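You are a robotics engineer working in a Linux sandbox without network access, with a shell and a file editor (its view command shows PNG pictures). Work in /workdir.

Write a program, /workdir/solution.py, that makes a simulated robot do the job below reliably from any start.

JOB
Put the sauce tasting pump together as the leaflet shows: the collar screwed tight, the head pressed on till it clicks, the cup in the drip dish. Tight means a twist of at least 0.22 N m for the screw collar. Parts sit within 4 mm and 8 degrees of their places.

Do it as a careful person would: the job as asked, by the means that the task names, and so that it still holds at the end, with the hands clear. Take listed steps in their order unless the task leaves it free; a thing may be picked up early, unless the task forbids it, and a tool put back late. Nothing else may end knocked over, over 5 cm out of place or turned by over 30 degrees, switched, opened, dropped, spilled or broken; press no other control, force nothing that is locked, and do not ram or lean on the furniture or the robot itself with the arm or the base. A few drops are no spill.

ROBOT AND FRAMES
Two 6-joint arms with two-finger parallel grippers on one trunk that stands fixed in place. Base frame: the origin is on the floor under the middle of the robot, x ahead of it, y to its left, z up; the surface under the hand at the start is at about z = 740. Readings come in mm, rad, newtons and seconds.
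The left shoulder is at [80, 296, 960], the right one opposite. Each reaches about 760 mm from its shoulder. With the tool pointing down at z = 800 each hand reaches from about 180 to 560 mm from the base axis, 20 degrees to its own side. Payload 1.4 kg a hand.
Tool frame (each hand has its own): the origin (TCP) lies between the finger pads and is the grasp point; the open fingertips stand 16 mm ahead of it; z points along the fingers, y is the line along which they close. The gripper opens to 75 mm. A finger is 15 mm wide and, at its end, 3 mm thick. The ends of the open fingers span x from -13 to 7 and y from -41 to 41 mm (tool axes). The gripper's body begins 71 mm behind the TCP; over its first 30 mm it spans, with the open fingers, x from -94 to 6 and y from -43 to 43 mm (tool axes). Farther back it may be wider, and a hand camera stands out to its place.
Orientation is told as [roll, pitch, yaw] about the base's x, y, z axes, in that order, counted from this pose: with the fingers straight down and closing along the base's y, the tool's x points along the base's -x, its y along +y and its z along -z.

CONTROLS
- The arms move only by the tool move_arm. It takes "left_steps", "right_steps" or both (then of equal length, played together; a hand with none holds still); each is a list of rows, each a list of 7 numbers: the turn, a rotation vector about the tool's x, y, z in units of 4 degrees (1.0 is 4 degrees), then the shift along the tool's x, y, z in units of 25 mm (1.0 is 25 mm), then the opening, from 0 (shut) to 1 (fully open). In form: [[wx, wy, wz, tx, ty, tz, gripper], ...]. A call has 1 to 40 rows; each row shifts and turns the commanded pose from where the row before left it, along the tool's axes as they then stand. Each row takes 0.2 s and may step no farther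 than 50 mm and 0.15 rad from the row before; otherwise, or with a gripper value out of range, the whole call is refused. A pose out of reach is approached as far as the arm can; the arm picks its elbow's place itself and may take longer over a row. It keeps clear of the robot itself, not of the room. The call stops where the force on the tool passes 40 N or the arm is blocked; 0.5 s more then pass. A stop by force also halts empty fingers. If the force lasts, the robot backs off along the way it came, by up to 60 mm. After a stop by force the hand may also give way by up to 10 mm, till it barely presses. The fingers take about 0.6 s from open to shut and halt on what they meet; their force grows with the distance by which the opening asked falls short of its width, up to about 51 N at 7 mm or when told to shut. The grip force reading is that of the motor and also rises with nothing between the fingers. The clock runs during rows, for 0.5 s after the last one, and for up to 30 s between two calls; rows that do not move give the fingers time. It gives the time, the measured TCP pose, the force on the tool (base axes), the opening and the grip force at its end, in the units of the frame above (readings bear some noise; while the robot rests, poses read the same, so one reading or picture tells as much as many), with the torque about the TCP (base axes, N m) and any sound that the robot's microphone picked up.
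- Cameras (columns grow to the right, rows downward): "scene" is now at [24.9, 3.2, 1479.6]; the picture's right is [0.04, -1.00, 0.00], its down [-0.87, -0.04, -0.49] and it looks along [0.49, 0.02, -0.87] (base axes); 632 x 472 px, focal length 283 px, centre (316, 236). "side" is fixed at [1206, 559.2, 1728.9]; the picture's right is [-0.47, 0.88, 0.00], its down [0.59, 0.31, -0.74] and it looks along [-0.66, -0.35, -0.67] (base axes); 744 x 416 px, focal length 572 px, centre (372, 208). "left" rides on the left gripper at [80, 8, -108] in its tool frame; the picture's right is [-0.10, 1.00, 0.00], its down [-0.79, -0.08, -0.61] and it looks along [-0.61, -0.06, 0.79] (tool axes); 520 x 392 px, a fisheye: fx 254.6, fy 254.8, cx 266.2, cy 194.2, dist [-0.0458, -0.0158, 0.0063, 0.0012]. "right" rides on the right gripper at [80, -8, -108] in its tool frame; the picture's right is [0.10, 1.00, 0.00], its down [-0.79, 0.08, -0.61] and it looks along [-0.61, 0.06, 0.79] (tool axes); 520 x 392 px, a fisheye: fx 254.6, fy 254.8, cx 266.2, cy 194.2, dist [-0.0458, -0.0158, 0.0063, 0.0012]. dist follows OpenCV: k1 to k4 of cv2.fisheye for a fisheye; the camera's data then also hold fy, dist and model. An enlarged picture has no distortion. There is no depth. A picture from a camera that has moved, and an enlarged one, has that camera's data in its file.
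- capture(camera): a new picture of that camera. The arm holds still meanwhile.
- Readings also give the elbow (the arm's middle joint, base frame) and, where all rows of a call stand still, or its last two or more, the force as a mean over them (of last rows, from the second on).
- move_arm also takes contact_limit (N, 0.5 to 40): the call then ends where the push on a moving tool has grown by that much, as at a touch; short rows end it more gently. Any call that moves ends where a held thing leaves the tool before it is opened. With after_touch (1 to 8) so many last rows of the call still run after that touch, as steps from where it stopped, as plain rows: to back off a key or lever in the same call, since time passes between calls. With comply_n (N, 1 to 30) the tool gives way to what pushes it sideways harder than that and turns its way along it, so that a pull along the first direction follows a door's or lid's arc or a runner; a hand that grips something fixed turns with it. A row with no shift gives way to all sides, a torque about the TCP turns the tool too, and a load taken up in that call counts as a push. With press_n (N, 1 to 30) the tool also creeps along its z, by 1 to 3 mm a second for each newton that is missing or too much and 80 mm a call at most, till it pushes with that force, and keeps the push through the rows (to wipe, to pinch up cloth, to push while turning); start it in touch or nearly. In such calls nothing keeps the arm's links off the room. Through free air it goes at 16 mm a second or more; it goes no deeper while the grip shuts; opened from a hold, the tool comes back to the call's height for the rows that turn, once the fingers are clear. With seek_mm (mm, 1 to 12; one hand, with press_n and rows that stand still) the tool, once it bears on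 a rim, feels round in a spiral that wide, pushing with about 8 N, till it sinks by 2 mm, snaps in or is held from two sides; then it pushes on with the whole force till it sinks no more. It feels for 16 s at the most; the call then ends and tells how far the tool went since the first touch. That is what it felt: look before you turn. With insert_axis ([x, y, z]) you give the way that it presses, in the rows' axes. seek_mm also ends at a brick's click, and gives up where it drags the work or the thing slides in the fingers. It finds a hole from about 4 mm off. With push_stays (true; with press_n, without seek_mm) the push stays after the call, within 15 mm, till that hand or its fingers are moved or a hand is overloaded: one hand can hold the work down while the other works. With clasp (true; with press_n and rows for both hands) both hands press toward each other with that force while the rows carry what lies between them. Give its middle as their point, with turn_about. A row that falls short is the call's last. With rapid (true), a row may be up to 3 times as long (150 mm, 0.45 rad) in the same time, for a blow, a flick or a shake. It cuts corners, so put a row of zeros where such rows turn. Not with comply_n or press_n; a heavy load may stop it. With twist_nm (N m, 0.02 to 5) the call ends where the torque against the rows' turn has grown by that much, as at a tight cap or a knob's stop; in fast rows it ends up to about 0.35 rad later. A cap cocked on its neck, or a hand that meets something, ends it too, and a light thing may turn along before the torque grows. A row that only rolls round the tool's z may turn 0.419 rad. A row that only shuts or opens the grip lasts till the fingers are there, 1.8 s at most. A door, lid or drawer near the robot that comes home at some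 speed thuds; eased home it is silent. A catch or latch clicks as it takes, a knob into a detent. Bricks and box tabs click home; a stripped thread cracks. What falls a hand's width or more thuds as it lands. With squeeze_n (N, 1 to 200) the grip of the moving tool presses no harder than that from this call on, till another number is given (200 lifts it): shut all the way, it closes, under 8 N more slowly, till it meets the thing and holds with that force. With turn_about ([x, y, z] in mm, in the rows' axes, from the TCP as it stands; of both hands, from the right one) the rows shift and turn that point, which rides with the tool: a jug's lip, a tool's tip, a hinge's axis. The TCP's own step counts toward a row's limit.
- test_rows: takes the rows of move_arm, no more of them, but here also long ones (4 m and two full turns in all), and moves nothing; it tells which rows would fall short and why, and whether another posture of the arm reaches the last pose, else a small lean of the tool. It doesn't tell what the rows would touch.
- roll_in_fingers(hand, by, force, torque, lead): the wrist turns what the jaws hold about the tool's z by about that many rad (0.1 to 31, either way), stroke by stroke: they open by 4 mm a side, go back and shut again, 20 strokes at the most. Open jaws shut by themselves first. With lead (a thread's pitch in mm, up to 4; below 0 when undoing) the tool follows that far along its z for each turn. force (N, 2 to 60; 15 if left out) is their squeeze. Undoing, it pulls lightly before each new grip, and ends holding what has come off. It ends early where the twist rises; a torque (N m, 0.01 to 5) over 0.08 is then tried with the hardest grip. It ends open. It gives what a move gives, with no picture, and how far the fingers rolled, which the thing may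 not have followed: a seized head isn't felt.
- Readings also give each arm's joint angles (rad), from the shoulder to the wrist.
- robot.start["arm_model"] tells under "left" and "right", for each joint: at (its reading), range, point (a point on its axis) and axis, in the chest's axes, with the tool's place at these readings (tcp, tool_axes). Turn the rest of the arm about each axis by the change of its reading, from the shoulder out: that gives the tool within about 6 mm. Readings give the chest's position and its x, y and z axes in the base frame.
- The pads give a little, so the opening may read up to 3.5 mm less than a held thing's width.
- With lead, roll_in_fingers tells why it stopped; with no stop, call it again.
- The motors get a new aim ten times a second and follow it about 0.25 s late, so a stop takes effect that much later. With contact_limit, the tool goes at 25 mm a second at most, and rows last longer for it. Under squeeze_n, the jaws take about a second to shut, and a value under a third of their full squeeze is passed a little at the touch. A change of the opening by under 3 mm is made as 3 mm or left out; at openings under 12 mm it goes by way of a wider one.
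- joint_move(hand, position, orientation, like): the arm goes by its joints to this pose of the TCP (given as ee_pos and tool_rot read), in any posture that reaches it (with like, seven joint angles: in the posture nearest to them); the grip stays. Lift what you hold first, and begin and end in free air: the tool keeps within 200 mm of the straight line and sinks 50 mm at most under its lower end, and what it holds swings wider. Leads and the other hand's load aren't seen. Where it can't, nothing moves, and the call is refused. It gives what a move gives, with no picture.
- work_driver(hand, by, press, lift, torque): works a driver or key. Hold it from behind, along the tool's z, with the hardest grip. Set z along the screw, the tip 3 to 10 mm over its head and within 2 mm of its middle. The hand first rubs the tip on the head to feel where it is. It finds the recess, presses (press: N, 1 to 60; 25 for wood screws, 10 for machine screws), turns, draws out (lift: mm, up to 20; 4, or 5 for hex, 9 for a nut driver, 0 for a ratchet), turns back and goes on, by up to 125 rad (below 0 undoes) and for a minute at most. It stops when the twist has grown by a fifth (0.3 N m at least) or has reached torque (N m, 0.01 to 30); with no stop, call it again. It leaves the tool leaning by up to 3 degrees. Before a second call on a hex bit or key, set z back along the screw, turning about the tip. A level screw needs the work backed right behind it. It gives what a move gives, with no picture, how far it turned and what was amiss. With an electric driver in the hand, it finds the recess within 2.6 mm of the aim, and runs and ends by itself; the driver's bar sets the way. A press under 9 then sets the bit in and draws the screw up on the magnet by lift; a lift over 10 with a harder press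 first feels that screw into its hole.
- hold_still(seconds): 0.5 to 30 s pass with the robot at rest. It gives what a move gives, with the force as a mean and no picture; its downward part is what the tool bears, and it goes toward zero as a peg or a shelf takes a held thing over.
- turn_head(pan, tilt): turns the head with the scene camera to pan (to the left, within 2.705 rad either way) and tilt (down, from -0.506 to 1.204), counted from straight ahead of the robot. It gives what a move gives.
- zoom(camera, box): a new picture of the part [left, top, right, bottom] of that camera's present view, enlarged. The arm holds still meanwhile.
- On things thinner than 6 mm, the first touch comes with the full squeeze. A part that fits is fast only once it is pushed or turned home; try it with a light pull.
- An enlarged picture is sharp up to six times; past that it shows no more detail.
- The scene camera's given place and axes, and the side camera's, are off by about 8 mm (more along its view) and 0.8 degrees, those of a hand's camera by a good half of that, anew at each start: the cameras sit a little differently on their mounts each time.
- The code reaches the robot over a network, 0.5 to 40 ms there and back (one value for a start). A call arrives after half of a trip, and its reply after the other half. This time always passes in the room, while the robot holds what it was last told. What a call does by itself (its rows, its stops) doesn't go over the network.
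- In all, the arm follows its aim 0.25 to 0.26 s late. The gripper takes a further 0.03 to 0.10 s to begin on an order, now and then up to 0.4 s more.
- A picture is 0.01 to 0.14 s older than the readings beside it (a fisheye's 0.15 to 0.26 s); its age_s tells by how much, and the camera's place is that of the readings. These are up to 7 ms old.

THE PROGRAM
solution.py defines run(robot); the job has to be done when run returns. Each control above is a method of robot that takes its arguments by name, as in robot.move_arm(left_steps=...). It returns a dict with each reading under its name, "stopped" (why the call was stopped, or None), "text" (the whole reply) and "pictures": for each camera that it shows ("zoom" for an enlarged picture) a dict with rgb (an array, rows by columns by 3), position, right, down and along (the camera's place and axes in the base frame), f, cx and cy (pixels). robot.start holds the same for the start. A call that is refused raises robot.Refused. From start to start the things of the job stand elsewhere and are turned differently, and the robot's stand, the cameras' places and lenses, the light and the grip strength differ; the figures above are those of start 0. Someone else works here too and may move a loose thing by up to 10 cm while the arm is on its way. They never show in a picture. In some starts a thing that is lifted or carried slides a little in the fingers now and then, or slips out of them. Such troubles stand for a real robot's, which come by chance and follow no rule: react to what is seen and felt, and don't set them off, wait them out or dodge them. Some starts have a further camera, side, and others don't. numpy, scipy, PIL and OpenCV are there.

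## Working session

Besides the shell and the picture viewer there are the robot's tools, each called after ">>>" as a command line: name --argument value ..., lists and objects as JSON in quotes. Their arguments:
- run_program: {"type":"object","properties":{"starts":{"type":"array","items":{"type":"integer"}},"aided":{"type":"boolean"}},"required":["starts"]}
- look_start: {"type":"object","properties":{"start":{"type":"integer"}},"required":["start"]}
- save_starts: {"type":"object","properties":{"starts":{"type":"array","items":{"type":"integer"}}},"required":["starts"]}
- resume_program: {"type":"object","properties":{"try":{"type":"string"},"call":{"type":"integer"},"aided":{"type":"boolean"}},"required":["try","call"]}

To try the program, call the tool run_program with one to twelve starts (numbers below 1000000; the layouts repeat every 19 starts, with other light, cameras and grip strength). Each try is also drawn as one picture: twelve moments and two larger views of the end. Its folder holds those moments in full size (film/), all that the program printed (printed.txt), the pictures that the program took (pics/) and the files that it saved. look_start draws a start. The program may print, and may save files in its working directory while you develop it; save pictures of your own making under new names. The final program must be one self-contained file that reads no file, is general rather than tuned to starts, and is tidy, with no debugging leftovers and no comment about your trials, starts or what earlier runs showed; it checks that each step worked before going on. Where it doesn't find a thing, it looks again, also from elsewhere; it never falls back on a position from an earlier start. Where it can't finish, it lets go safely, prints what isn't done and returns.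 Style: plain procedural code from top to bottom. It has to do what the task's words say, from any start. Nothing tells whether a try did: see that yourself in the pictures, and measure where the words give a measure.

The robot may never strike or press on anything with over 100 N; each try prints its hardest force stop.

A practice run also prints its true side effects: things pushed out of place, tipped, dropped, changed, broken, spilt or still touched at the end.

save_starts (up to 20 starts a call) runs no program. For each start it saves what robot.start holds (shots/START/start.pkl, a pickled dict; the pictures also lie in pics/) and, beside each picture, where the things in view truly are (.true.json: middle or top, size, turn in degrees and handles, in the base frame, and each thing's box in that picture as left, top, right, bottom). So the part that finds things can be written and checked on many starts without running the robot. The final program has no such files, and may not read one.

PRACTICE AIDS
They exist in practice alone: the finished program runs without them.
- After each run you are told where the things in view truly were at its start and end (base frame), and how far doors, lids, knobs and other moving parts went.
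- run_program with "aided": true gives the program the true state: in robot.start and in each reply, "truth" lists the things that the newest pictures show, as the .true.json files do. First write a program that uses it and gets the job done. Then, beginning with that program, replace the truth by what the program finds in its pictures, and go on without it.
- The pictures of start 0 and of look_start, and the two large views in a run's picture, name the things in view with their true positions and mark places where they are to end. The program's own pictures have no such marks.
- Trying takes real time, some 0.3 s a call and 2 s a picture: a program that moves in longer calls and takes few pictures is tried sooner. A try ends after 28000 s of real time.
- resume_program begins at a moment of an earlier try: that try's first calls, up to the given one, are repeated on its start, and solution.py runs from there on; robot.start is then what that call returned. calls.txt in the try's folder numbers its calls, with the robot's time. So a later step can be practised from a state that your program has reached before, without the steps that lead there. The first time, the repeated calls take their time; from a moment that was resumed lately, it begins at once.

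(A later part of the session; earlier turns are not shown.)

View /workdir/m.png

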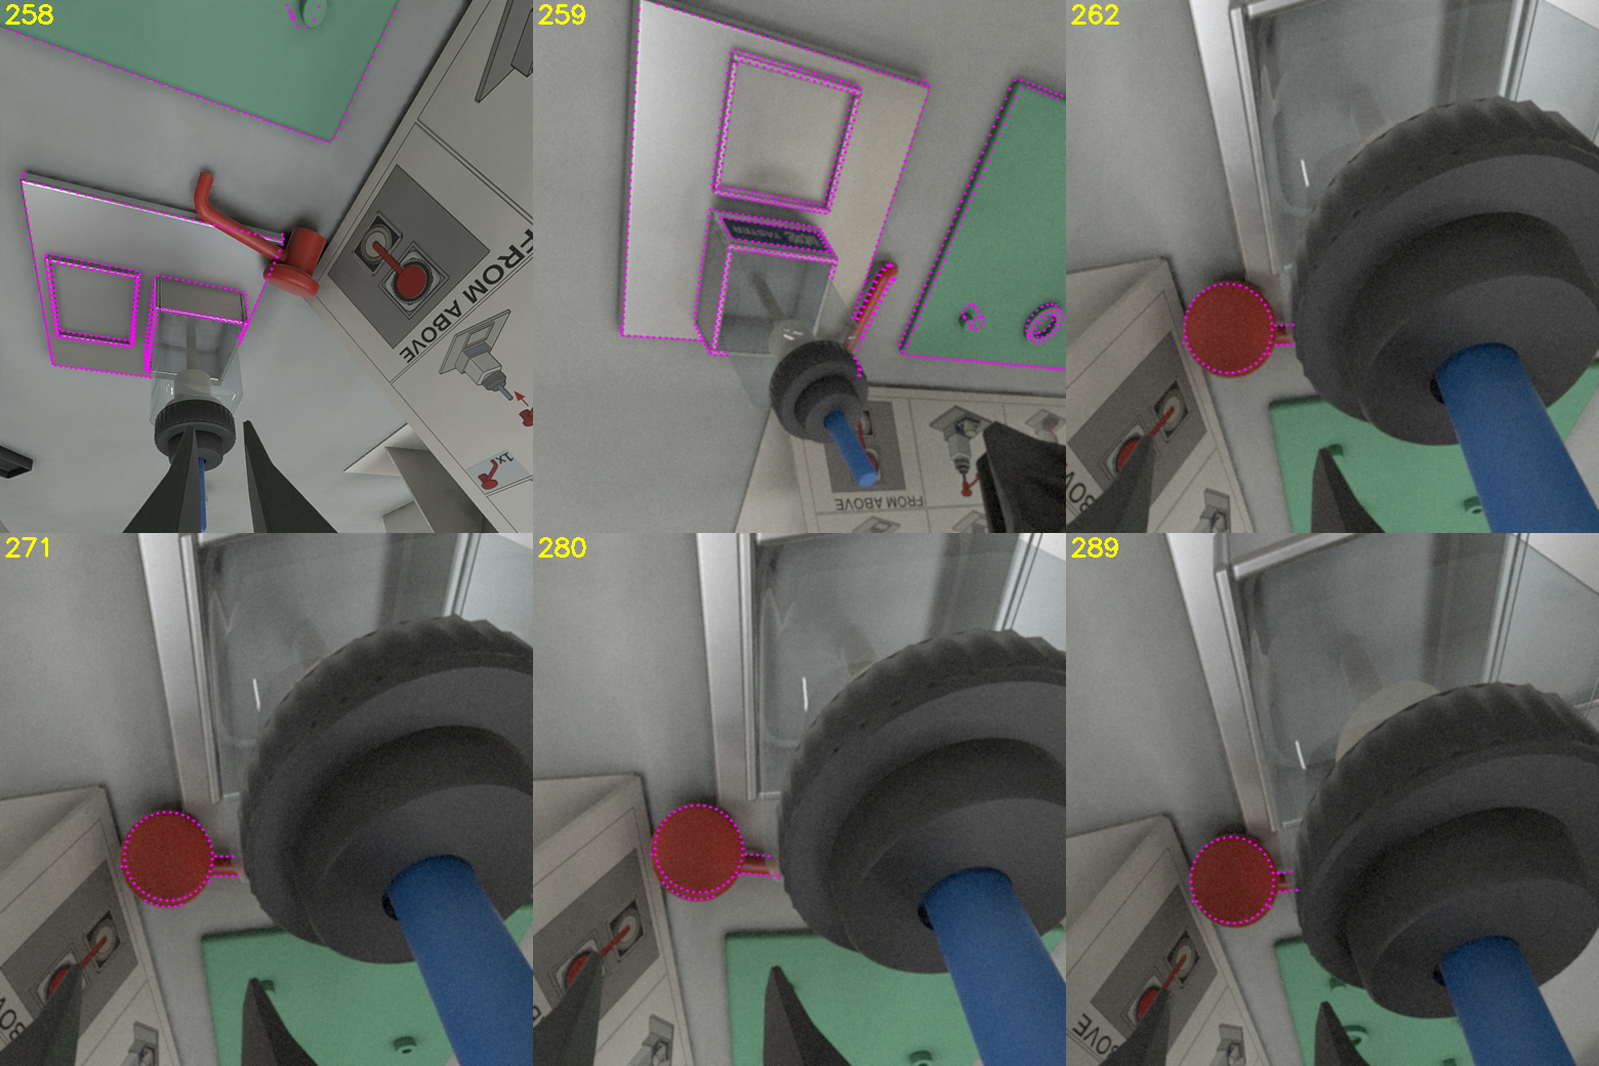

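```bash
cd /workdir; ls; ls bak | tail -3; wc -l src/*.py; cat build.sh final.sh
```

```text
bak
build.sh
cal.pkl
cal2.pkl
cal3.pkl
cal4.pkl
cal5.pkl
cmp.sh
dev
ed.py
final.sh
m.png
m2.png
m3.png
m_barrel.png
m_head.png
mont.py
off.py
old1
old2
parts4.pkl
parts5.pkl
parts6.pkl
pics
runs
shots
shp.py
solution.py
src
start0
sum.sh
t.py
truth19.json
041
042
043
   249 src/a_geom.py
    55 src/b_shapes.py
   193 src/c_vision.py
   175 src/d_arm.py
    95 src/e_clear.py
   189 src/f_move.py
   127 src/g_look.py
   319 src/h_find.py
   196 src/h_plan.py
   333 src/i_hand.py
    89 src/j_screw.py
   148 src/k_job.py
     1 src/y_all.py
    34 src/y_cup.py
    21 src/y_dev.py
    16 src/y_dev2.py
    24 src/y_drop.py
    43 src/y_dropcup.py
    13 src/y_grip.py
     7 src/y_lose.py
    20 src/y_probe.py
    11 src/y_survey.py
    73 src/z_debug.py
  2431 total
cd /workdir/src; cat [a-x]_*.py z_debug.py $1 > ../solution.py
cd /workdir; python - <<'P'
import glob,re,ast
parts=[open(f).read().strip("\n") for f in sorted(glob.glob("src/[a-x]_*.py"))]
lines=[l for l in "\n\n\n".join(parts).split("\n") if not re.match(r"\s*(note\(|report\(|TRACE\.)",l)]
text="\n".join(lines)+"\n"
ast.parse(text)
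for w in ("note(","report(","TRACE","traceback"): assert w not in text,w
open("solution.py","w").write(text)
print(len(lines),"lines; longest",max(map(len,lines)))
P
python -m pyflakes solution.py 2>/dev/null
```

```bash
cd /workdir; cat src/f_move.py
```

```text
# ---------------------------------------------------------------- moving
# state.aim holds the pose each arm was last told. The soft joints trail it, the more the harder the tool presses.
# In free air they trail it only by their sag, which keeps the reckoning of the aim from drifting.

FREE_LAG = 1.2 * UP


def take_reply(reply):
    state.reply = reply
    state.clicked |= "head" in state.held and "snap" in reply["text"].partition("heard:")[2]
    for hand in SIDE:
        joints = solve_joints(hand, reading(hand))
        shake_play(hand, joints - state.joints.get(hand, joints))
        state.joints[hand], state.width[hand] = joints, reply[hand + "_opening"]
        if reply["stopped"] or f"{hand} hand out of reach" in reply["text"] or hand not in state.aim:
            state.aim[hand] = reading(hand)


def command(name, **arguments):
    try:
        take_reply(getattr(state.robot, name)(**arguments))
    except state.robot.Refused as refusal:
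        raise Trouble(f"the robot refused a call: {refusal}")


def play(hand, aims, **options):
    """Leads an arm's aim through these poses."""
    for first in range(0, len(aims), 40):
        poses = np.array([state.aim[hand], *aims[first:first + 40]])
        steps = inv(poses[:-1]) @ poses[1:]
        turns = Rotation.from_matrix(steps[:, :3, :3]).as_rotvec() / (4 * DEG)
        rows = np.column_stack([turns, steps[:, :3, 3] / 25, np.full(len(steps), state.grip[hand])])
        command("move_arm", **{hand + "_steps": rows.tolist()}, **options)
        if state.reply["stopped"] or f"{hand} hand out of reach" in state.reply["text"]:
            raise Trouble(f"the {hand} arm was stopped: {state.reply['stopped'] or 'it cannot get there'}")
        state.aim[hand] = poses[-1]


def lag(hand):
    return motion_between(reading(hand), state.aim[hand])


def eased(count):
    """Shares of a move after each of its rows, starting and ending gently."""
    pace = np.minimum(np.minimum(np.arange(count), np.arange(count)[::-1]) + 1, 3)
    return np.cumsum(pace) / pace.sum()


def sweep(hand, goal):
    """Goes to these true joint angles along a straight line in joint space."""
    start, end = solve_joints(hand, state.aim[hand]), as_read(hand, goal)
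    poses = links(hand, np.linspace(start, end, 21))[-1]
    pace = np.abs([norm(motion_between(A, B).reshape(2, 3), axis=1) for A, B in zip(poses, poses[1:])]).max(0)
    count = int(20 * max(pace[0] / 0.13, pace[1] / 38)) + 3
    play(hand, links(hand, start + eased(count)[:, None] * (end - start))[-1])
    state.aim[hand] = shift(*(FREE_LAG - lag(hand)[3:]) / 2) @ state.aim[hand]


def way_to(hand, T):
    """The change of the reading that brings the tool to T."""
    q = solve_joints(hand, T)
    if joint_slack(hand, q) < -0.005:
        raise Trouble(f"a place is out of the {hand} arm's reach")
    return motion_between(reading(hand), links(hand, as_read(hand, q))[-1])


def shove(hand, motion, pace=12.0):
    """Moves the aim along a straight line, by up to pace mm a row."""
    count = int(max(norm(motion[3:]) / pace, norm(motion[:3]) / 0.1) * 1.3) + 1
    play(hand, [nudged(state.aim[hand], motion * share) for share in eased(count)])


def relax(hand):
    """Takes the push out of the arm."""
    shove(hand, -lag(hand))


def reach(hand, T, within_mm=0.7):
    """Takes the tool straight to T and takes up what the soft joints leave."""
    for _ in range(10):
        motion = way_to(hand, T)
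        if norm(motion[3:]) < within_mm and norm(motion[:3]) < within_mm * DEG:
            break
        shove(hand, motion)
        if norm(lag(hand)[3:]) > 12:
            relax(hand)
            raise Trouble(f"the {hand} hand met something")


def lower(hand, T, step=3.0, press=7.0):
    """Takes the tool down to T, or till it trails its aim by press mm. Returns the height that is still missing."""
    while True:
        left = spot(tool_now(hand))[2] - T[2, 3]
        if left < 0.5 or -lag(hand)[5] > press:
            return left
        motion = way_to(hand, shift(z=left - min(step, left + 0.5)) @ T)
        motion[:5] *= 0.7
        motion[3:5] = np.clip(motion[3:5] + lag(hand)[3:5], -6, 6) - lag(hand)[3:5]
        shove(hand, motion)


def withdraw(hand, distance):
    """Backs the hand out in the plane of its fingers, along the way that gets it clearest."""
    tool, count = tool_now(hand), 120
    slants, tips = rng.normal(0, 0.3, (2, count)) * rng.random(count)
    slants += rng.choice([0, 0.5, 1], count) * np.arctan2(tool[2, 0], -tool[2, 2])
    shares = np.linspace(0, 1, 9)[:, None] * rng.choice([1, 1, 0.6, 0.35], count)
    ways = (tool @ shift(distance * shares * np.sin(slants), 0, -distance * shares * np.cos(slants))
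            @ spin("y", tips * shares ** 2))
    q = solve_joints(hand, ways)
    gaps = clearance(hand, q, riding_balls(hand), obstacles())
    score = gaps[-1] + 10 * np.minimum(gaps.min(0) - gaps[0], 0) - 10 * np.abs(tips)
    best = np.argmax(score + 1000 * np.minimum(joint_slack(hand, q[1:]).min(0) - 0.02, 0))
    play(hand, links(hand, as_read(hand, q[1:, best]))[-1])


def rise(hand, height):
    """Lifts the tool by this much, or as far as the arm can."""
    poses = shift(z=np.linspace(0, height, 8)) @ tool_now(hand)
    reachable = joint_slack(hand, solve_joints(hand, poses)) > 0
    shove(hand, way_to(hand, poses[max(np.cumprod(reachable).sum() - 1, 0)]) - lag(hand), 10)


def way_out(hand, q, balls, boxes, margin):
    """Joint angles that lead from q, step by step, to where the arm is clear by the margin."""
    way, gap = [q], clearance(hand, q, balls, boxes)
    for _ in range(6):
        if gap < margin:
            motions = rng.normal(0, [0.12] * 3 + [35] * 3, (200, 6))
            ends = solve_joints(hand, np.array([nudged(links(hand, way[-1])[-1], motion) for motion in motions]))
            ends = ends[(joint_slack(hand, ends) > 0.05) & (norm(ends - way[-1], axis=1) < 0.8)]
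            gaps = clearance(hand, np.linspace(way[-1], np.vstack([ends, way[-1]]), 11)[1:], balls, boxes)
            best = np.argmax(np.minimum(gaps[-1], margin + 5) + 0.3 * gaps.mean(0) + 8 * np.minimum(gaps.min(0) - gap, 0))
            if best < len(ends):
                way, gap = way + [ends[best]], gaps[-1, best]
    return way


def route(hand, goal, margin=30.0):
    """Joint angles to pass through, clear of everything known: the shortest way over random stations."""
    balls, boxes = riding_balls(hand), obstacles()
    for count, scatter, margin in ((0, 0, margin), (120, 0.25, margin), (200, 0.5, margin), (250, 0.8, 15), (250, 0.4, 12)):
        out, back = (way_out(hand, q, balls, boxes, margin) if count else [q] for q in (joints_now(hand), goal))
        ends = np.array([out[-1], back[-1]])
        extra = ends[0] + rng.random((count, 1)) * (ends[1] - ends[0]) + rng.normal(0, scatter, (count, 6))
        extra = np.vstack([extra, PARKED])
        nodes = np.vstack([ends, extra[(joint_slack(hand, extra) > 0.05) & (clearance(hand, extra, balls, boxes) > margin)]])
        end_gaps, weights = clearance(hand, ends, balls, boxes), [1.5, 1.5, 1.2, 0.8, 0.6, 0.4]
        lengths, cleared = cdist(nodes * weights, nodes * weights) + 0.1, set()
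        for _ in range(1 + count):
            before = shortest_path(lengths, indices=1, return_predecessors=True)[1]
            if before[0] < 0:
                break
            way = [0]
            while way[-1] != 1:
                way.append(before[way[-1]])
            legs = [leg for leg in zip(way, way[1:]) if leg not in cleared]
            if not legs:
                return [*out[1:], *nodes[way[1:-1]], *back[::-1]]
            a, b = legs[0]
            line = np.linspace(nodes[a], nodes[b], int(lengths[a, b] / 0.05) + 3)
            from_ends = cdist(spot(links(hand, line)[-1]), spot(links(hand, ends)[-1]))
            needed = np.minimum(margin, (np.minimum(end_gaps, 0.6 * end_gaps) - 1 + 0.15 * from_ends).min(1))
            if (clearance(hand, line, balls, boxes) > needed).all():
                cleared.add((a, b))
            else:
                lengths[a, b] = lengths[b, a] = 0
    raise NoWay(f"there is no clear way for the {hand} arm")


def travel(hand, goal, margin=30.0):
    if np.abs(joints_now(hand) - goal).max() > 0.03:
        for station in route(hand, goal, margin):
            sweep(hand, station)


def park():
    for hand in sorted(SIDE, key=lambda hand: -tool_now(hand)[2, 3]):
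        travel(hand, PARKED)


def set_fingers(hand, opening, squeeze=200):
    """Opens the fingers to so many mm, or shuts them with a squeeze of so many newtons."""
    state.grip[hand], state.squeezing[hand] = min(opening / 75, 1.0), squeeze < 200
    with suppress(Trouble):
        return play(hand, [state.aim[hand]] * 3, squeeze_n=squeeze)
    play(hand, [state.aim[hand]] * 3, squeeze_n=squeeze)
```

```bash
cd /workdir; cat src/h_plan.py
```

```text
# ---------------------------------------------------------------- choosing how to hold a part

def seat(on, at, entry, turn=15, fall=0.0, sink=5.0, slack=3.5, lean=4.0):
    """Where a part belongs on another.

    The part first meets anything entry mm over the place where it is let go, and drops by fall from there. It is
    lowered till it bears, by up to sink mm too far. It fits again after a turn by so many degrees, and counts as
    seated within slack mm of its height and lean degrees.
    """
    return Record(on=on, at=at, entry=entry, turn=turn, fall=fall, sink=sink, slack=slack, lean=lean * DEG)


SEATS = {
    "jar": seat("stand", shift(z=12), 28, turn=90, slack=4),
    "barrel": seat("jar", shift(z=7.1), 98),
    "ball": seat("barrel", shift(z=58.4), 0, fall=62.6, sink=0, slack=15, lean=90),
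    "spring": seat("barrel", shift(z=57.4), 17, fall=37.6, sink=0, slack=12, lean=20),
    "piston": seat("barrel", shift(z=93), 19, slack=5, lean=9),
    "collar": seat("jar", shift(z=102.7), 65),
    "head": seat("piston", shift(z=53.5), 14, turn=360, lean=6),
    "dish": seat("stand", shift(-73.4, 0, 9.5) @ spin("z", 90 * DEG), 5, turn=180, sink=2, slack=2.2, lean=3),
    "cup": seat("dish", shift(z=3.8), 12.5, sink=0.5),
}
# What the cameras go by while a part is set down, if not just by the thing that it goes onto; the plainest first.
LANDMARKS = {"barrel": ("stand", "jar"), "collar": ("piston", "barrel", "jar"), "head": ("collar", "piston"),
             "cup": ("stand", "dish")}
# Parts that may drag the one beneath them out of its seat when they are taken up again.
BENEATH = {"collar": "piston", "cup": "dish"}
HOVER, LIFT, RELEASE, STROKE = 16.0, 70.0, 9.0, 25.0
HOPELESS = 2.5


def grip(width, heights, pad, squeeze, azimuths=range(360), slide=0.0, walls=(0,), give=5, tilt=180, room=20, cost=0.0):
    """A way to hold a part where it is this wide; it reads up to give mm less under the squeeze.

    The pads' point (x, z) goes to a height on its axis or on a wall so far off it, and may slide along flat sides.
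    """
    return Record(width=width, heights=heights, pad=(pad[0], 0, pad[1]), squeeze=squeeze, azimuths=list(azimuths),
                  slide=slide, walls=walls, least=max(width - give, 0.6), tilt=tilt, opening=min(width + room, 75),
                  cost=cost, grasps=None)


ALONG_SPOUT = [*range(78, 102), *range(258, 282)]
GRIPS = {
    "jar": [grip(56, (62, 74), (-3, 4), 30, range(0, 360, 90)), grip(42.5, (96, 99), (-2, 6), 30, room=24, cost=0.3)],
    "barrel": [grip(27, (109, 111.5), (-1, 10), 30, room=17), grip(26.2, (66, 80), (-1, 9), 30, room=17),
               grip(8, (30, 40), (0, 11.5), 30, cost=0.5)],
    "ball": [grip(12, (0, 0), (0, 12.2), 10, tilt=40, room=16),
             grip(12, (0, 0), (0.3, 12.5), 10, slide=3, tilt=50, room=10, cost=0.4)],
    "spring": [grip(18, (30, 32), (-2, 8), 10, room=18), grip(18, (27, 31), (0, 11), 10, room=18, cost=0.2)],
    "piston": [grip(11, (50, 58), (-2, 7), 25), grip(11, (32, 45), (0, 12), 25, cost=0.2)],
    "collar": [grip(51.4, (11, 13), (-3, 8), 30)],
    "head": [grip(38, (28, 28), (-2, 8), 40), grip(38, (29, 31), (0, 11.5), 40, ALONG_SPOUT, room=14, cost=0.5),
             grip(21, (1.5, 3.5), (0, 10.5), 30, ALONG_SPOUT, room=16, cost=0.8)],
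    "dish": [grip(52, (13, 15), (-0.5, 11.5), 15, (0, 180), 17), grip(60, (13, 15), (-0.5, 11.5), 15, (90, 270), 14),
             grip(2, (12, 13), (-0.5, 11.5), 15, (0, 180), 12, (-24.7, 24.7), cost=0.15),
             grip(2, (12, 13), (-0.5, 11.5), 15, (90, 270), 9, (-28.7, 28.7), cost=0.15)],
    "cup": [grip(44, (32, 35), (-2, 7), 3, give=12), grip(37, (6, 10), (-1, 8), 3, give=12, cost=0.8)],
}


def seat_of(name):
    """A part's pose when it is fitted; the head's spout points to the dish."""
    T = pose_of(SEATS[name].on) @ SEATS[name].at
    return axes(spot(T), -pose_of("stand")[:3, 0], UP) if name == "head" else T


def turned_copies(name, T):
    """The poses of a part that serve as well as T."""
    copies = T @ spin("z", np.arange(0, 360, SEATS[name].turn) * DEG)
    leans = (0, -0.4, 0.4) if name == "ball" else (0,)
    return np.vstack([copies @ spin("x", a) @ spin("y", b) for a in leans for b in leans])


def release_poses(name):
    return turned_copies(name, shift(z=SEATS[name].fall) @ seat_of(name))


def grasps_of(name, hold, count=8000):
    """Tool poses in a part's frame at which the fingers touch it with their pads only."""
    if hold.grasps is None:
        slides, tilts = rng.uniform(-1, 1, (2, count))
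        grasps = (shift(z=rng.uniform(*hold.heights, count)) @ spin("z", rng.choice(hold.azimuths, count) * DEG)
                  @ shift(slides * hold.slide, rng.choice(hold.walls, count)) @ spin("y", tilts * hold.tilt * DEG)
                  @ DOWN @ inv(shift(*hold.pad)))
        balls = hand_balls(hold.width + 6)
        hold.grasps = grasps[distance_to(HULLS[name], carry(grasps, balls[:, :3]), balls[:, 3], 5.0) > 2.3]
    return hold.grasps


def awkwardness(hand, tools, rises, opening, boxes):
    """How near the arm comes to its stops or to touching anything on a vertical line over each tool pose.

    Zero is ideal, 1 is barely clear, and from HOPELESS on it will not do.
    """
    q, balls = solve_joints(hand, shift(z=np.array(rises))[:, None] @ tools), hand_balls(opening)
    balls[:, 3] += np.clip(-balls[:, 2] / 15, 0, 6)
    cost = np.exp((0.045 - joint_slack(hand, q).min(0)) / 0.08) + (tools[:, 2, 1] / 0.25) ** 2
    good = np.flatnonzero(cost < 1.4)
    good = good[np.argsort(cost[good] > 1, kind="stable")[:600]]
    total = np.full(len(tools), np.inf)
    total[good] = cost[good] + np.exp((0.5 - clearance(hand, q[:, good], balls, boxes, PARKED).min(0)) / 3)
    return total


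def drawbacks(name, hand, start, grasps):
    """Counts against grasps whose camera sees the part end on or behind another, and those like one that failed."""
    eyes = spot(grasps @ CAMERA[hand]) - MIDDLES[name]
    cost = 0.5 * np.exp((unit(eyes)[:, 2] - 1) / 0.06)
    lines = carry(start, MIDDLES[name] + eyes[:, None] * np.linspace(0.1, 0.7, 8)[:, None]) + np.outer(np.arange(8), 3 * UP)
    cost += 0.5 * (distance_to(obstacles([name, *state.fitted]), lines, np.zeros(8), 10.0) < 6)
    for failed_name, failed_hand, failed in state.failed:
        if (failed_name, failed_hand) == (name, hand):
            cost += 0.7 * (((start @ grasps)[:, :3, :3] * failed[:3, :3]).sum((1, 2)) > 2.6)
    return cost


def pick_costs(name, hand, hold, tools, boxes):
    return awkwardness(hand, tools, (5 * (name == "ball"), 12, 30, LIFT), hold.opening, boxes)


def picks(name, start):
    """For each hand and way of holding, the grasps by which a part can be taken from this pose, the easiest first."""
    out, boxes = [], obstacles(moved={name: start})
    for hold in GRIPS[name]:
        for hand in SIDE:
            grasps = grasps_of(name, hold)
            grasps = grasps[np.abs((start @ grasps)[:, 2, 1]) < 0.25]
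            costs = pick_costs(name, hand, hold, start @ grasps, boxes)
            grasps, costs = grasps[costs < HOPELESS], costs[costs < HOPELESS]
            costs += hold.cost + drawbacks(name, hand, start, grasps)
            out.append((hand, hold, grasps[np.argsort(costs)], np.sort(costs)))
    return out


def seating_costs(name, hand, hold, tools, entry, boxes):
    """The awkwardness of setting a part down; the head is pressed on, which takes a wrist that stands over it."""
    pressed = name == "head" and tools[0, 2, 3] > TABLE + 100
    cost = awkwardness(hand, tools, (-STROKE * pressed, entry / 2, entry + HOVER), hold.width + RELEASE, boxes)
    return cost + pressed * (norm((spot(tools @ inv(FLANGE)) - spot(tools))[:, :2], axis=1) / 130) ** 2


def best_carry(name, choices, goals, entry):
    """The easiest of these picks by which a part gets to one of these goals: a hand, a grasp and the goal; or None.

    Of grasps that are much alike, or differ only by a turn about a round part, only the easiest is tried.
    """
    best, least, boxes = None, np.inf, obstacles([name])
    for hand, hold, grasps, costs in choices:
        untried = (joint_slack(hand, solve_joints(hand, goals[:, None] @ grasps)) > 0.045).any(0)
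        traits = grasps[:, 2 * (len(goals) > 4):3] * [25, 25, 25, 0.6]
        for k in np.flatnonzero(untried):
            if untried[k] and costs[k] < least:
                untried &= norm(traits - traits[k], axis=(1, 2)) > 1
                placing = seating_costs(name, hand, hold, goals @ grasps[k], entry, boxes)
                if placing.min() < 1.5 and costs[k] + placing.min() < least:
                    least = costs[k] + placing.min()
                    best = Record(hand=hand, hold=hold, grasp=grasps[k], goal=goals[placing.argmin()], cost=least)
    return best


def free_places(name, rests, count=3000):
    """Poses in which a part rests in these ways on a free stretch of the table, the upright and the roomy ones first."""
    x, y, _ = carry(pose_of("stand"), rng.uniform([-170, -400, 0], [60, 430, 0], (count, 3))).T
    rests = np.array([rest_poses(name, rest, 360)[0] for rest in rests if rest[2] != -1])
    places = shift(x, y) @ spin("z", rng.uniform(0, 2 * np.pi, count)) @ rng.choice(rests, count)
    balls = part_balls(name, EYE)
    room = distance_to(obstacles([name]), carry(places, balls[:, :3]), balls[:, 3], 45.0)
    order = np.argsort(np.abs(x - 370) / 10 + rng.normal(0, 8, count) - room - 10 * places[:, 2, 2])
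    return places[order[room[order] > 12]]


def plan_carry(name):
    """A carry straight to the part's seat, or else to a place on the table from which there is an easier one."""
    choices, entry = picks(name, pose_of(name)), SEATS[name].entry
    direct, detours = best_carry(name, choices, release_poses(name), entry), []
    if direct and direct.cost < 1.4:
        return direct, True
    tipping = TIPPING.get(name, []) if pose_of(name)[2, 2] < -0.3 else []
    for place in free_places(name, RESTS[name][bool(tipping):] + tipping)[:500]:
        first = best_carry(name, choices, turned_copies(name, place), 15)
        if first:
            second = best_carry(name, picks(name, place), release_poses(name), entry)
            detours.append((first.cost + (second.cost if second else HOPELESS), first, bool(second)))
        if sum(leads_on for *_, leads_on in detours) > 3 or len(detours) > 40:
            break
    cost, first, _ = min(detours, key=lambda detour: detour[0], default=(np.inf, None, False))
    if direct and direct.cost < cost + 0.3:
        return direct, True
    if not first:
        state.mistaken.append((name, state.rest.get(name)))
        forget(name)
        raise Trouble(f"no hand can get at the {name}")
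    return first, False
```

```bash
cd /workdir; cat src/i_hand.py
```

```text
# ---------------------------------------------------------------- taking and setting down

def slip_allowance(name):
    """How a held part may have slid in the fingers since it was seen."""
    root = lever(spot(state.known[name]) - [0, 0, 8]) * [1 * DEG, 4 * DEG, 2 * DEG, 2, 0.5, 2]
    return root @ root.T


def follow_slide(view, name):
    """Tries how a held part may have slid and swung in the fingers, and takes over what fits the view clearly better."""
    tool = apparent(view, state.held[name])
    turn = np.kron(np.eye(2), tool[:3, :3])
    cov = 2 * turn @ slip_allowance(name) @ turn.T + spread(0.3, 0.3, 0.3, 0.3)
    slips = [shift(*(slide * way + 8 * UP)) @ spin("y", swing * DEG) @ shift(z=-8) for slide in range(0, 29, 7)
             for way in (UP, -tool[2, :3] * [1, 0, 1]) for swing in (0, -12, 12, -24, 24, -36, 36)]
    fits = [sight(view, name, tool @ slip @ state.known[name], cov) for slip in slips[7:]]
    best = max(fits, key=lambda fit: fit.quality * min(fit.share + 0.7, 1))
    note("slide", best.quality, fits[0].quality, motion_between(state.known[name], inv(tool) @ best.T) / ([DEG] * 3 + [1] * 3))
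    if best.quality > max(fits[0].quality, good_fit(name)) + 0.1:
        state.known[name] = inv(tool) @ best.T
        loosen(name, 3 * slip_allowance(name))
    return recognise(view, name, slip_allowance(name))


def still_held(name):
    """Whether a part is seen or felt between the fingers."""
    hand = state.held[name]
    if state.width[hand] < min(state.hold.least - 1, 4):
        return False
    view = photograph(hand, middle_of(name), size_of(name) + 22)
    if recognise(view, name, slip_allowance(name), strict=0.1) or follow_slide(view, name):
        return True
    command("hold_still", seconds=2)
    return state.width[hand] > 4


def close_on(name, plan):
    """Closes the fingers on a part by the planned grasp, looking at it on the way down."""
    hand, state.hold = plan.hand, plan.hold
    set_fingers(hand, plan.hold.opening)
    travel(OTHER[hand], PARKED)
    travel(hand, solve_joints(hand, shift(z=LIFT) @ pose_of(name) @ plan.grasp))
    look_about(hand, middle_of(name), name)
    for height in (LIFT, 35, 14):
        reach(hand, shift(z=height) @ pose_of(name) @ plan.grasp, 1.0)
        view = photograph(hand, middle_of(name), size_of(name) + 10 + height / 3)
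        if recognise(view, name, nudge_allowance(name, height / 20), strict=-0.06 * (height < LIFT)) is False:
            if not over_seat(name):
                point = middle_of(name)
                state.mistaken.append((name, state.rest.get(name)))
                forget(name)
                locate(name, [photograph(hand, point, 130)])
            raise Trouble(f"the {name} is not where it was")
        if pick_costs(name, hand, plan.hold, (pose_of(name) @ plan.grasp)[None], obstacles()) > 2 * HOPELESS:
            raise Trouble(f"the fingers have no room at the {name}")
    reach(hand, shift(z=12) @ pose_of(name) @ plan.grasp)
    missing = lower(hand, pose_of(name) @ plan.grasp)
    note("take: missing", missing, "lag", lag(hand)[3:])
    if missing > 4 + (name == "ball"):
        raise Trouble(f"the fingers do not get down to the {name}")
    if -lag(hand)[5] > 5:
        shove(hand, -0.6 * lag(hand))
    elif missing < -1.5:
        reach(hand, pose_of(name) @ plan.grasp, 1.0)
    recognise(photograph(hand, middle_of(name), size_of(name) + 10), name)
    set_fingers(hand, 0, plan.hold.squeeze)
    note("width", state.width[hand], "force", state.reply[hand + "_grip_force"])
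    if not plan.hold.least < state.width[hand] < plan.hold.width + 3:
        raise Trouble(f"the fingers missed the {name}")
    held = inv(tool_now(hand)) @ pose_of(name)
    note("grasp off", motion_between(EYE, held @ plan.grasp) / ([DEG] * 3 + [1] * 3))
    state.held[name] = hand
    state.fallen.discard(name)
    assume(name, shift(y=-spot(held @ plan.grasp)[1]) @ held, np.zeros((6, 6)))
    loosen(name, slip_allowance(name) + spread(1.5, 1.5, 0.3, 0.3, [0, 0, 8] - spot(held)))


def over_seat(name):
    return name in state.known and norm((middle_of(name) - spot(seat_of(name), *MIDDLES[name]))[:2]) < 25


def lift_clear(name):
    """Lifts a held part clear of the table, or of its seat."""
    to_hover = seat_of(name)[2, 3] + SEATS[name].fall + SEATS[name].entry + HOVER - pose_of(name)[2, 3]
    rise(state.held[name], max(to_hover if over_seat(name) else TABLE + LIFT + 20 - middle_of(name)[2], 5))


def loosen_grip(hand):
    set_fingers(hand, max(state.width[hand] + RELEASE, state.hold.width + RELEASE - 1, 14))


def let_go(name):
    hand, T = state.held[name], pose_of(name)
    relax(hand)
    loosen_grip(hand)
    forget(name)
    assume(name, T, spread(2, 2, 2, 2, T[:3, :3] @ MIDDLES[name]))
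    withdraw(hand, 50)


def easiest_goal(name, goals, entry):
    """The one of these poses to which the hand can bring its part most easily as it holds it now."""
    hand = state.held[name]
    costs = seating_costs(name, hand, state.hold, goals @ inv(state.known[name]), entry, obstacles())
    note("goal cost", costs.min())
    if costs.min() > HOPELESS:
        raise NoWay(f"the {name} lies badly in the fingers")
    return goals[costs.argmin()]


def hover(name, goals, entry):
    """Brings a held part high over the easiest of these poses and sees how it lies in the fingers. Returns that pose."""
    hand, goal = state.held[name], easiest_goal(name, goals, entry)
    q = solve_joints(hand, shift(z=entry + HOVER + np.array([24, 12, 0])) @ goal @ inv(state.known[name]))
    easy = (joint_slack(hand, q) > 0.03) & (clearance(hand, q, hand_balls(state.width[hand]), obstacles(), PARKED) > 12)
    travel(OTHER[hand], PARKED)
    travel(hand, q[np.argmax([*easy[:2], True])])
    if not still_held(name):
        raise Trouble(f"the {name} slipped away")
    return easiest_goal(name, goal[None], entry)


def set_down(name, places):
    """Puts a held part on the table at one of these places."""
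    hand, goal = state.held[name], hover(name, places, 15)
    reach(hand, shift(z=15) @ goal @ inv(state.known[name]))
    lower(hand, shift(z=-4) @ goal @ inv(state.known[name]))
    let_go(name)
    state.finder[name] = "scene"
    if not recognise(photograph(hand, middle_of(name), size_of(name) + 25), name, nudge_allowance(name, 4)):
        forget(name)


def fetch(name):
    """Gets a part into a hand that can fit it, by way of another place on the table if need be."""
    for _ in range(4):
        if over_seat(name) and not maybe_askew(name):
            park()
        else:
            check_table(name)
        plan, direct = plan_carry(name)
        note("plan", plan.hand, direct, plan.cost, plan.hold.width, np.degrees(np.arccos(-(pose_of(name) @ plan.grasp)[2, 2])))
        state.failed.append((name, plan.hand, pose_of(name) @ plan.grasp))
        close_on(name, plan)
        lift_clear(name)
        if not still_held(name):
            raise Trouble(f"the {name} slipped away")
        if direct:
            return
        set_down(name, turned_copies(name, plan.goal))
    raise Trouble(f"the {name} cannot be turned to suit its seat")


# ---------------------------------------------------------------- fitting

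def find_again(view, name, allowance):
    return recognise(view, name, allowance) or recognise(view, name, 16 * allowance, strict=0.05)


def watch(name, cameras, point):
    """Measures by sight how a held part stands to the things that it goes onto.

    If the second camera does not bear out what the first makes of the part, they try it the other way round.
    """
    views, marks, seen = [photograph(camera, point, 70) for camera in cameras], LANDMARKS.get(name, [SEATS[name].on]), set()
    for view in views:
        for mark in marks:
            look = find_again if mark == marks[0] and mark not in seen else recognise
            if look(view, mark, None if mark in seen else nudge_allowance(mark, 0.5)):
                seen.add(mark)
    known, doubt, outcomes = state.known, state.doubt, []
    for first, second in (views, views[::-1]):
        state.known, state.doubt = dict(known), doubt.copy()
        found = find_again(first, name, slip_allowance(name))
        confirmed = recognise(second, name) if found else find_again(second, name, slip_allowance(name))
        outcomes.append((bool(found) + bool(confirmed), state.known, state.doubt))
        if not found or confirmed is not False:
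            break
    sightings, state.known, state.doubt = max(outcomes, key=lambda outcome: outcome[0])
    return sightings and seen


def tool_over_seat(name, turn, height):
    """The tool's pose that holds a part so high over its place of release; the collar starts over the piston's stem."""
    T = shift(z=SEATS[name].fall + height) @ seat_of(name) @ turn
    if name == "collar" and height > 20:
        T[:2, 3] = spot(pose_of("piston"), z=66)[:2]
    return T @ inv(state.known[name])


def post_observer(name, turn, point):
    """Brings the free hand's camera to where it sees a point from the side. Returns the cameras that look on."""
    hand = state.held[name]
    own = unit((point - spot(camera_now(hand))) * [1, 1, 0])
    directions = carry(spin("z", np.radians([55, 90, 125, -55, -90, -125])), [own - 0.5 * UP])[:, 0]
    coming = [solve_joints(hand, tool_over_seat(name, turn, h)) for h in (SEATS[name].entry / 2, -STROKE * (name == "head"))]
    with suppress(NoWay):
        look_from(OTHER[hand], point, directions, 170, 20, coming)
        return hand, OTHER[hand]
    return hand, "scene"


def press_head():
    """Pushes the head straight down till it clicks; the soft arm pushes the harder the farther its aim is ahead."""
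    hand = state.held["head"]
    set_fingers(hand, 0, 199)
    start = tool_now(hand)
    while not state.clicked and -lag(hand)[5] < 120 and state.reply[hand + "_contact_force"][2] < 36:
        motion, trail = 0.9 * way_to(hand, shift(z=tool_now(hand)[2, 3] - start[2, 3]) @ start), lag(hand)
        shove(hand, motion + 5 * (trail / -trail[5] if -trail[5] > 14 else np.r_[0, 0, 0, -UP]))
    note("press", lag(hand)[3:], state.reply[hand + "_contact_force"], state.clicked)
    for _ in range(8):
        if norm(lag(hand)[3:]) > 5:
            shove(hand, -0.6 * lag(hand))
    if not state.clicked:
        raise Trouble("the head does not click")


def line_up(name, turn, cameras, point, heights):
    """Holds a part at these heights in turn till both cameras see it right over its seat."""
    hand = state.held[name]
    for k, height in enumerate(heights):
        reach(hand, tool_over_seat(name, turn, height), 0.5)
        if not watch(name, cameras, point):
            raise Trouble(f"the {name} cannot be lined up with the {SEATS[name].on}")
        off = motion_between(pose_of(name), tool_over_seat(name, turn, height) @ state.known[name])
        note("off", off / ([DEG] * 3 + [1] * 3))
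        if k and norm(off[3:5]) < 0.7 and norm(off[:3]) < 2 * DEG:
            break
    reach(hand, tool_over_seat(name, turn, heights[-1] - 1), 0.4)


def fit_part(name):
    """Brings a held part over its seat, lines it up by sight, lowers it till it bears and lets go."""
    hand, place = state.held[name], SEATS[name]
    if name == "collar":
        assume("piston", seat_of("piston"), spread(2, 2, 1, 1.5))
    turn = inv(shift(z=place.fall) @ seat_of(name)) @ hover(name, release_poses(name), place.entry)
    mouth = spot(seat_of(name)) + (place.fall + place.entry) * UP
    cameras = post_observer(name, turn, mouth + 10 * UP)
    line_up(name, turn, cameras, mouth + 10 * UP, place.entry + np.array([HOVER, 7, 5, 5, 5]))
    if name == "collar":
        if lower(hand, tool_over_seat(name, turn, 21)) > 1:
            raise Trouble("the collar does not pass over the piston's stem")
        line_up(name, turn, cameras, spot(seat_of(name), z=15), (14, 11, 11))
    if name == "cup":
        line_up(name, turn, cameras, mouth, (3, 3, 3))
    lower(hand, tool_over_seat(name, turn, -place.sink))
    note("fit: lag", lag(hand)[3:])
    watch(name, cameras, mouth if place.fall or name == "head" else mouth - 0.3 * place.entry * UP)
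    off = motion_between(shift(z=place.fall) @ seat_of(name) @ turn, pose_of(name))
    note("fit: off", off / ([DEG] * 3 + [1] * 3))
    if off[5] > {"head": 12.5, "ball": 6, "spring": 10}.get(name, place.slack + 1) or norm(off[3:5]) > 7:
        raise Trouble(f"the {name} is stuck short of its seat")
    if name == "head":
        press_head()
    let_go(name)


def inspect(name, *others):
    """Looks at a fitted part and at what it sits on from two sides, or down the barrel. Returns whether it is there."""
    base, sightings, sunk = "collar" if name == "head" else SEATS[name].on, 0, SEATS[name].fall > 0
    loosen(base, nudge_allowance(base, 3 if sunk else 0.7))
    for attempt, hand in enumerate([*SIDE] * 2):
        point = spot(pose_of(base), z=105) if sunk or name == "barrel" else middle_of(name)
        direction = (0, 0, -1) if sunk else (0.7 - 0.25 * attempt * (attempt > 1), -0.7 * SIDE[hand], -0.7)
        with suppress(NoWay):
            if sunk:
                travel(OTHER[hand], PARKED)
            look_from(hand, point, [direction], 150 if sunk else 190)
            view = photograph(hand, point, 35 if sunk else 60 if name == "barrel" else 85)
            recognise(view, base)
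            if sunk:
                assume(name, seat_of(name), spread(2, 30, 1.2, 1.5))
                sightings += bool(recognise(view, name, strict=0.3 if name == "ball" else 0.08))
            else:
                seen = recognise(view, name) or recognise(view, name, spread(5, 5, 4, 8))
                sightings += bool(seen and (name == "cup" or colour_share(view, name, apparent(view, name)) > 0.35))
            for other in others:
                recognise(view, other)
        if sightings == 2 - sunk:
            break
    return sightings > 0


def is_seated(name):
    """Whether a part is seen to sit right; the head is on once it has clicked."""
    if name in state.held or not over_seat(name):
        return False
    if name == "head" and state.clicked:
        return True
    if not inspect(name):
        forget(name)
        return False
    off, place = inv(seat_of(name)) @ pose_of(name), SEATS[name]
    note("in seat", motion_between(EYE, off) / ([DEG] * 3 + [1] * 3))
    return (name != "head" and abs(spot(off, *MIDDLES[name])[2] - MIDDLES[name][2]) < place.slack
            and norm(spot(off)[:2]) < (2 + 0.5 * state.tries if name == "collar" else 7) and off[2, 2] > np.cos(place.lean))


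def straight_pose(name):
    """Where a fitted part would stand in the very middle of its seat, the head upright with its spout to the dish."""
    T = pose_of(name)
    if name == "head":
        return axes(np.r_[spot(pose_of("collar"))[:2], T[2, 3]], -pose_of("stand")[:3, 0], UP)
    height = 100 if name == "barrel" else 0
    return shift(*(spot(seat_of(name), z=height) - spot(T, z=height))[:2]) @ T


def straighten(name):
    """Slides the barrel or the cup to the middle of its seat, or sets the head straight."""
    limit = {"barrel": 1.2, "cup": 2.6, "head": 2.0}[name]
    for attempt in range(4):
        loosen(name, nudge_allowance(name, 2) + spread(2 * (name == "head"), 0, 0, 0))
        if not inspect(name):
            raise Trouble(f"the {name} is no longer in its place")
        goal = straight_pose(name)
        off = motion_between(pose_of(name), goal)
        note("misplaced", name, off / ([DEG] * 3 + [1] * 3))
        if max(norm(off[3:]), norm(off[:3]) / (2 * DEG)) < limit * (1 + 0.25 * attempt):
            return
        plan = best_carry(name, picks(name, pose_of(name)), goal[None], 0)
        if not plan:
            raise Trouble(f"no hand can set the {name} straight")
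        plan.grasp = shift(z=2.5 * (name == "barrel")) @ plan.grasp
        close_on(name, plan)
        for _ in range(2):
            if still_held(name):
                reach(plan.hand, straight_pose(name) @ inv(state.known[name]), 0.4)
        let_go(name)
    raise Trouble(f"the {name} does not stay straight")
```

```bash
cd /workdir; cat src/k_job.py
```

```text
# ---------------------------------------------------------------- the job

def recover():
    """After a mishap: takes the push out of the arms, lifts a part that is still held, and frees the empty hands."""
    for name, hand in list(state.held.items()):
        with suppress(Trouble):
            relax(hand)
            if name in state.fitted or (name == "head" and state.clicked):
                let_go(name)
            elif still_held(name):
                lift_clear(name)
            else:
                fell_on_seat = over_seat(name)
                forget(name)
                state.fallen.add(name)
                if fell_on_seat:
                    assume(name, seat_of(name), spread(3, 3, 3, 5))
    for hand in SIDE:
        if hand not in state.held.values():
            with suppress(Trouble):
                relax(hand)
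                if state.squeezing[hand]:
                    loosen_grip(hand)
                if norm(joints_now(hand) - PARKED) > 0.2:
                    withdraw(hand, 50)


def insist(step, *arguments):
    """Carries out a step, and again after a mishap."""
    for tries_left in reversed(range(20 if step is install else 4)):
        try:
            return step(*arguments)
        except Trouble as trouble:
            note("TROUBLE", trouble)
            recover()
            if not tries_left:
                raise GivenUp(trouble)


def put_aside(name):
    """Sets a held part down on a free stretch of the table, in its usual rest or else as it hangs."""
    for rest in (RESTS[name][0], rest_with(name, pose_of(name)[2, :3])):
        with suppress(NoWay):
            return set_down(name, np.vstack([turned_copies(name, place) for place in free_places(name, [rest])[:300]]))
    raise Trouble(f"the {name} cannot be put down")


def move_aside(name):
    """Takes a part to a free stretch of the table, if a hand can get at it."""
    if name not in state.held:
        if name not in state.known:
            check_table(name)
        plan = best_carry(name, picks(name, pose_of(name)), free_places(name, RESTS[name])[:100], 15)
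        if not plan:
            return
        close_on(name, plan)
        lift_clear(name)
    put_aside(name)


def secure_ball():
    """Moves the ball to the open table if it lies so near the board's edge that a jolt would send it rolling."""
    if "ball" not in state.held:
        check_table("barrel")
        if "ball" not in state.known or middle_of("ball")[2] < TABLE + 10 or ground_height(middle_of("ball") + 11 * RADIAL).all():
            return
    move_aside("ball")


def start_over(name):
    """Finds the part that has gone from beneath this one, and fits both again."""
    beneath, state.tries = BENEATH[name], 0
    forget(beneath)
    state.fitted.remove(beneath)
    state.fallen.add(beneath)
    for step, part in ((check_table, beneath), (move_aside, name), (install, beneath), (install, name)):
        insist(step, part)


def install(name):
    """Gets a part from wherever it is into its seat, and sees that it sits there."""
    state.tries += 1
    if name in state.held and state.tries % 3 == 0:
        put_aside(name)
    seated = is_seated(name)
    if not seated:
        if name not in state.held:
            fetch(name)
        fit_part(name)
    if state.tries > 1 and name in BENEATH and not inspect(BENEATH[name]):
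        return start_over(name)
    if not (seated or is_seated(name)):
        raise Trouble(f"the {name} does not sit right")
    state.fitted.append(name)
    state.tries = 0
    if name in ("jar", "barrel", "dish", "cup"):
        settle_upright(name, seat_of(name)[2, 3])


def begin(robot):
    state.robot, state.lenses = robot, robot.start["pictures"]
    state.known, state.doubt = {}, np.zeros((SLOTS["leaflet"][-1] + 1,) * 2)
    state.joints, state.width, state.aim, state.grip = {}, {}, {}, {hand: 1.0 for hand in SIDE}
    state.rest, state.mistaken, state.last_seen, state.fallen = {}, [], {}, set()
    state.squeezing = {hand: False for hand in SIDE}
    state.held, state.finder, state.fitted, state.failed, state.clicked, state.tries = {}, {}, [], [], False, 0
    for hand in SIDE:
        assume(hand, ERROR_MEANS.copy(), np.diag(ERROR_SIZES ** 2))
    take_reply(robot.start)


STEPS = [("the look round", survey),
         ("the jar in the stand", install, "jar"),
         ("the ball kept from rolling", secure_ball),
         ("the barrel in the jar", install, "barrel"),
         ("the ball in the barrel", install, "ball"),
         ("the spring in the barrel", install, "spring"),
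         ("the piston in the barrel", install, "piston"),
         ("the barrel in the middle of the jar", straighten, "barrel"),
         ("the collar on the jar", install, "collar"),
         ("the collar screwed tight", screw_collar),
         ("the head clicked on", install, "head"),
         ("the head upright", straighten, "head"),
         ("the dish in its frame", install, "dish"),
         ("the cup in the dish", install, "cup"),
         ("the spout over the cup", straighten, "head"),
         ("the cup in the middle of the dish", straighten, "cup")]


def run(robot):
    begin(robot)
    for k, (label, step, *arguments) in enumerate(STEPS):
        try:
            insist(step, *arguments)
        except Exception as trouble:
            note("FAILED", traceback.format_exc())
            print(f"Not done: {label} ({trouble})")
            if step not in (straighten, secure_ball):
                print("Not begun:", "; ".join(later[0] for later in STEPS[k + 1:]) or "nothing")
                break
    for release in (put_aside, let_go):
        for name in list(state.held):
            with suppress(Trouble):
                release(name)
    with suppress(Trouble):
        park()
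```

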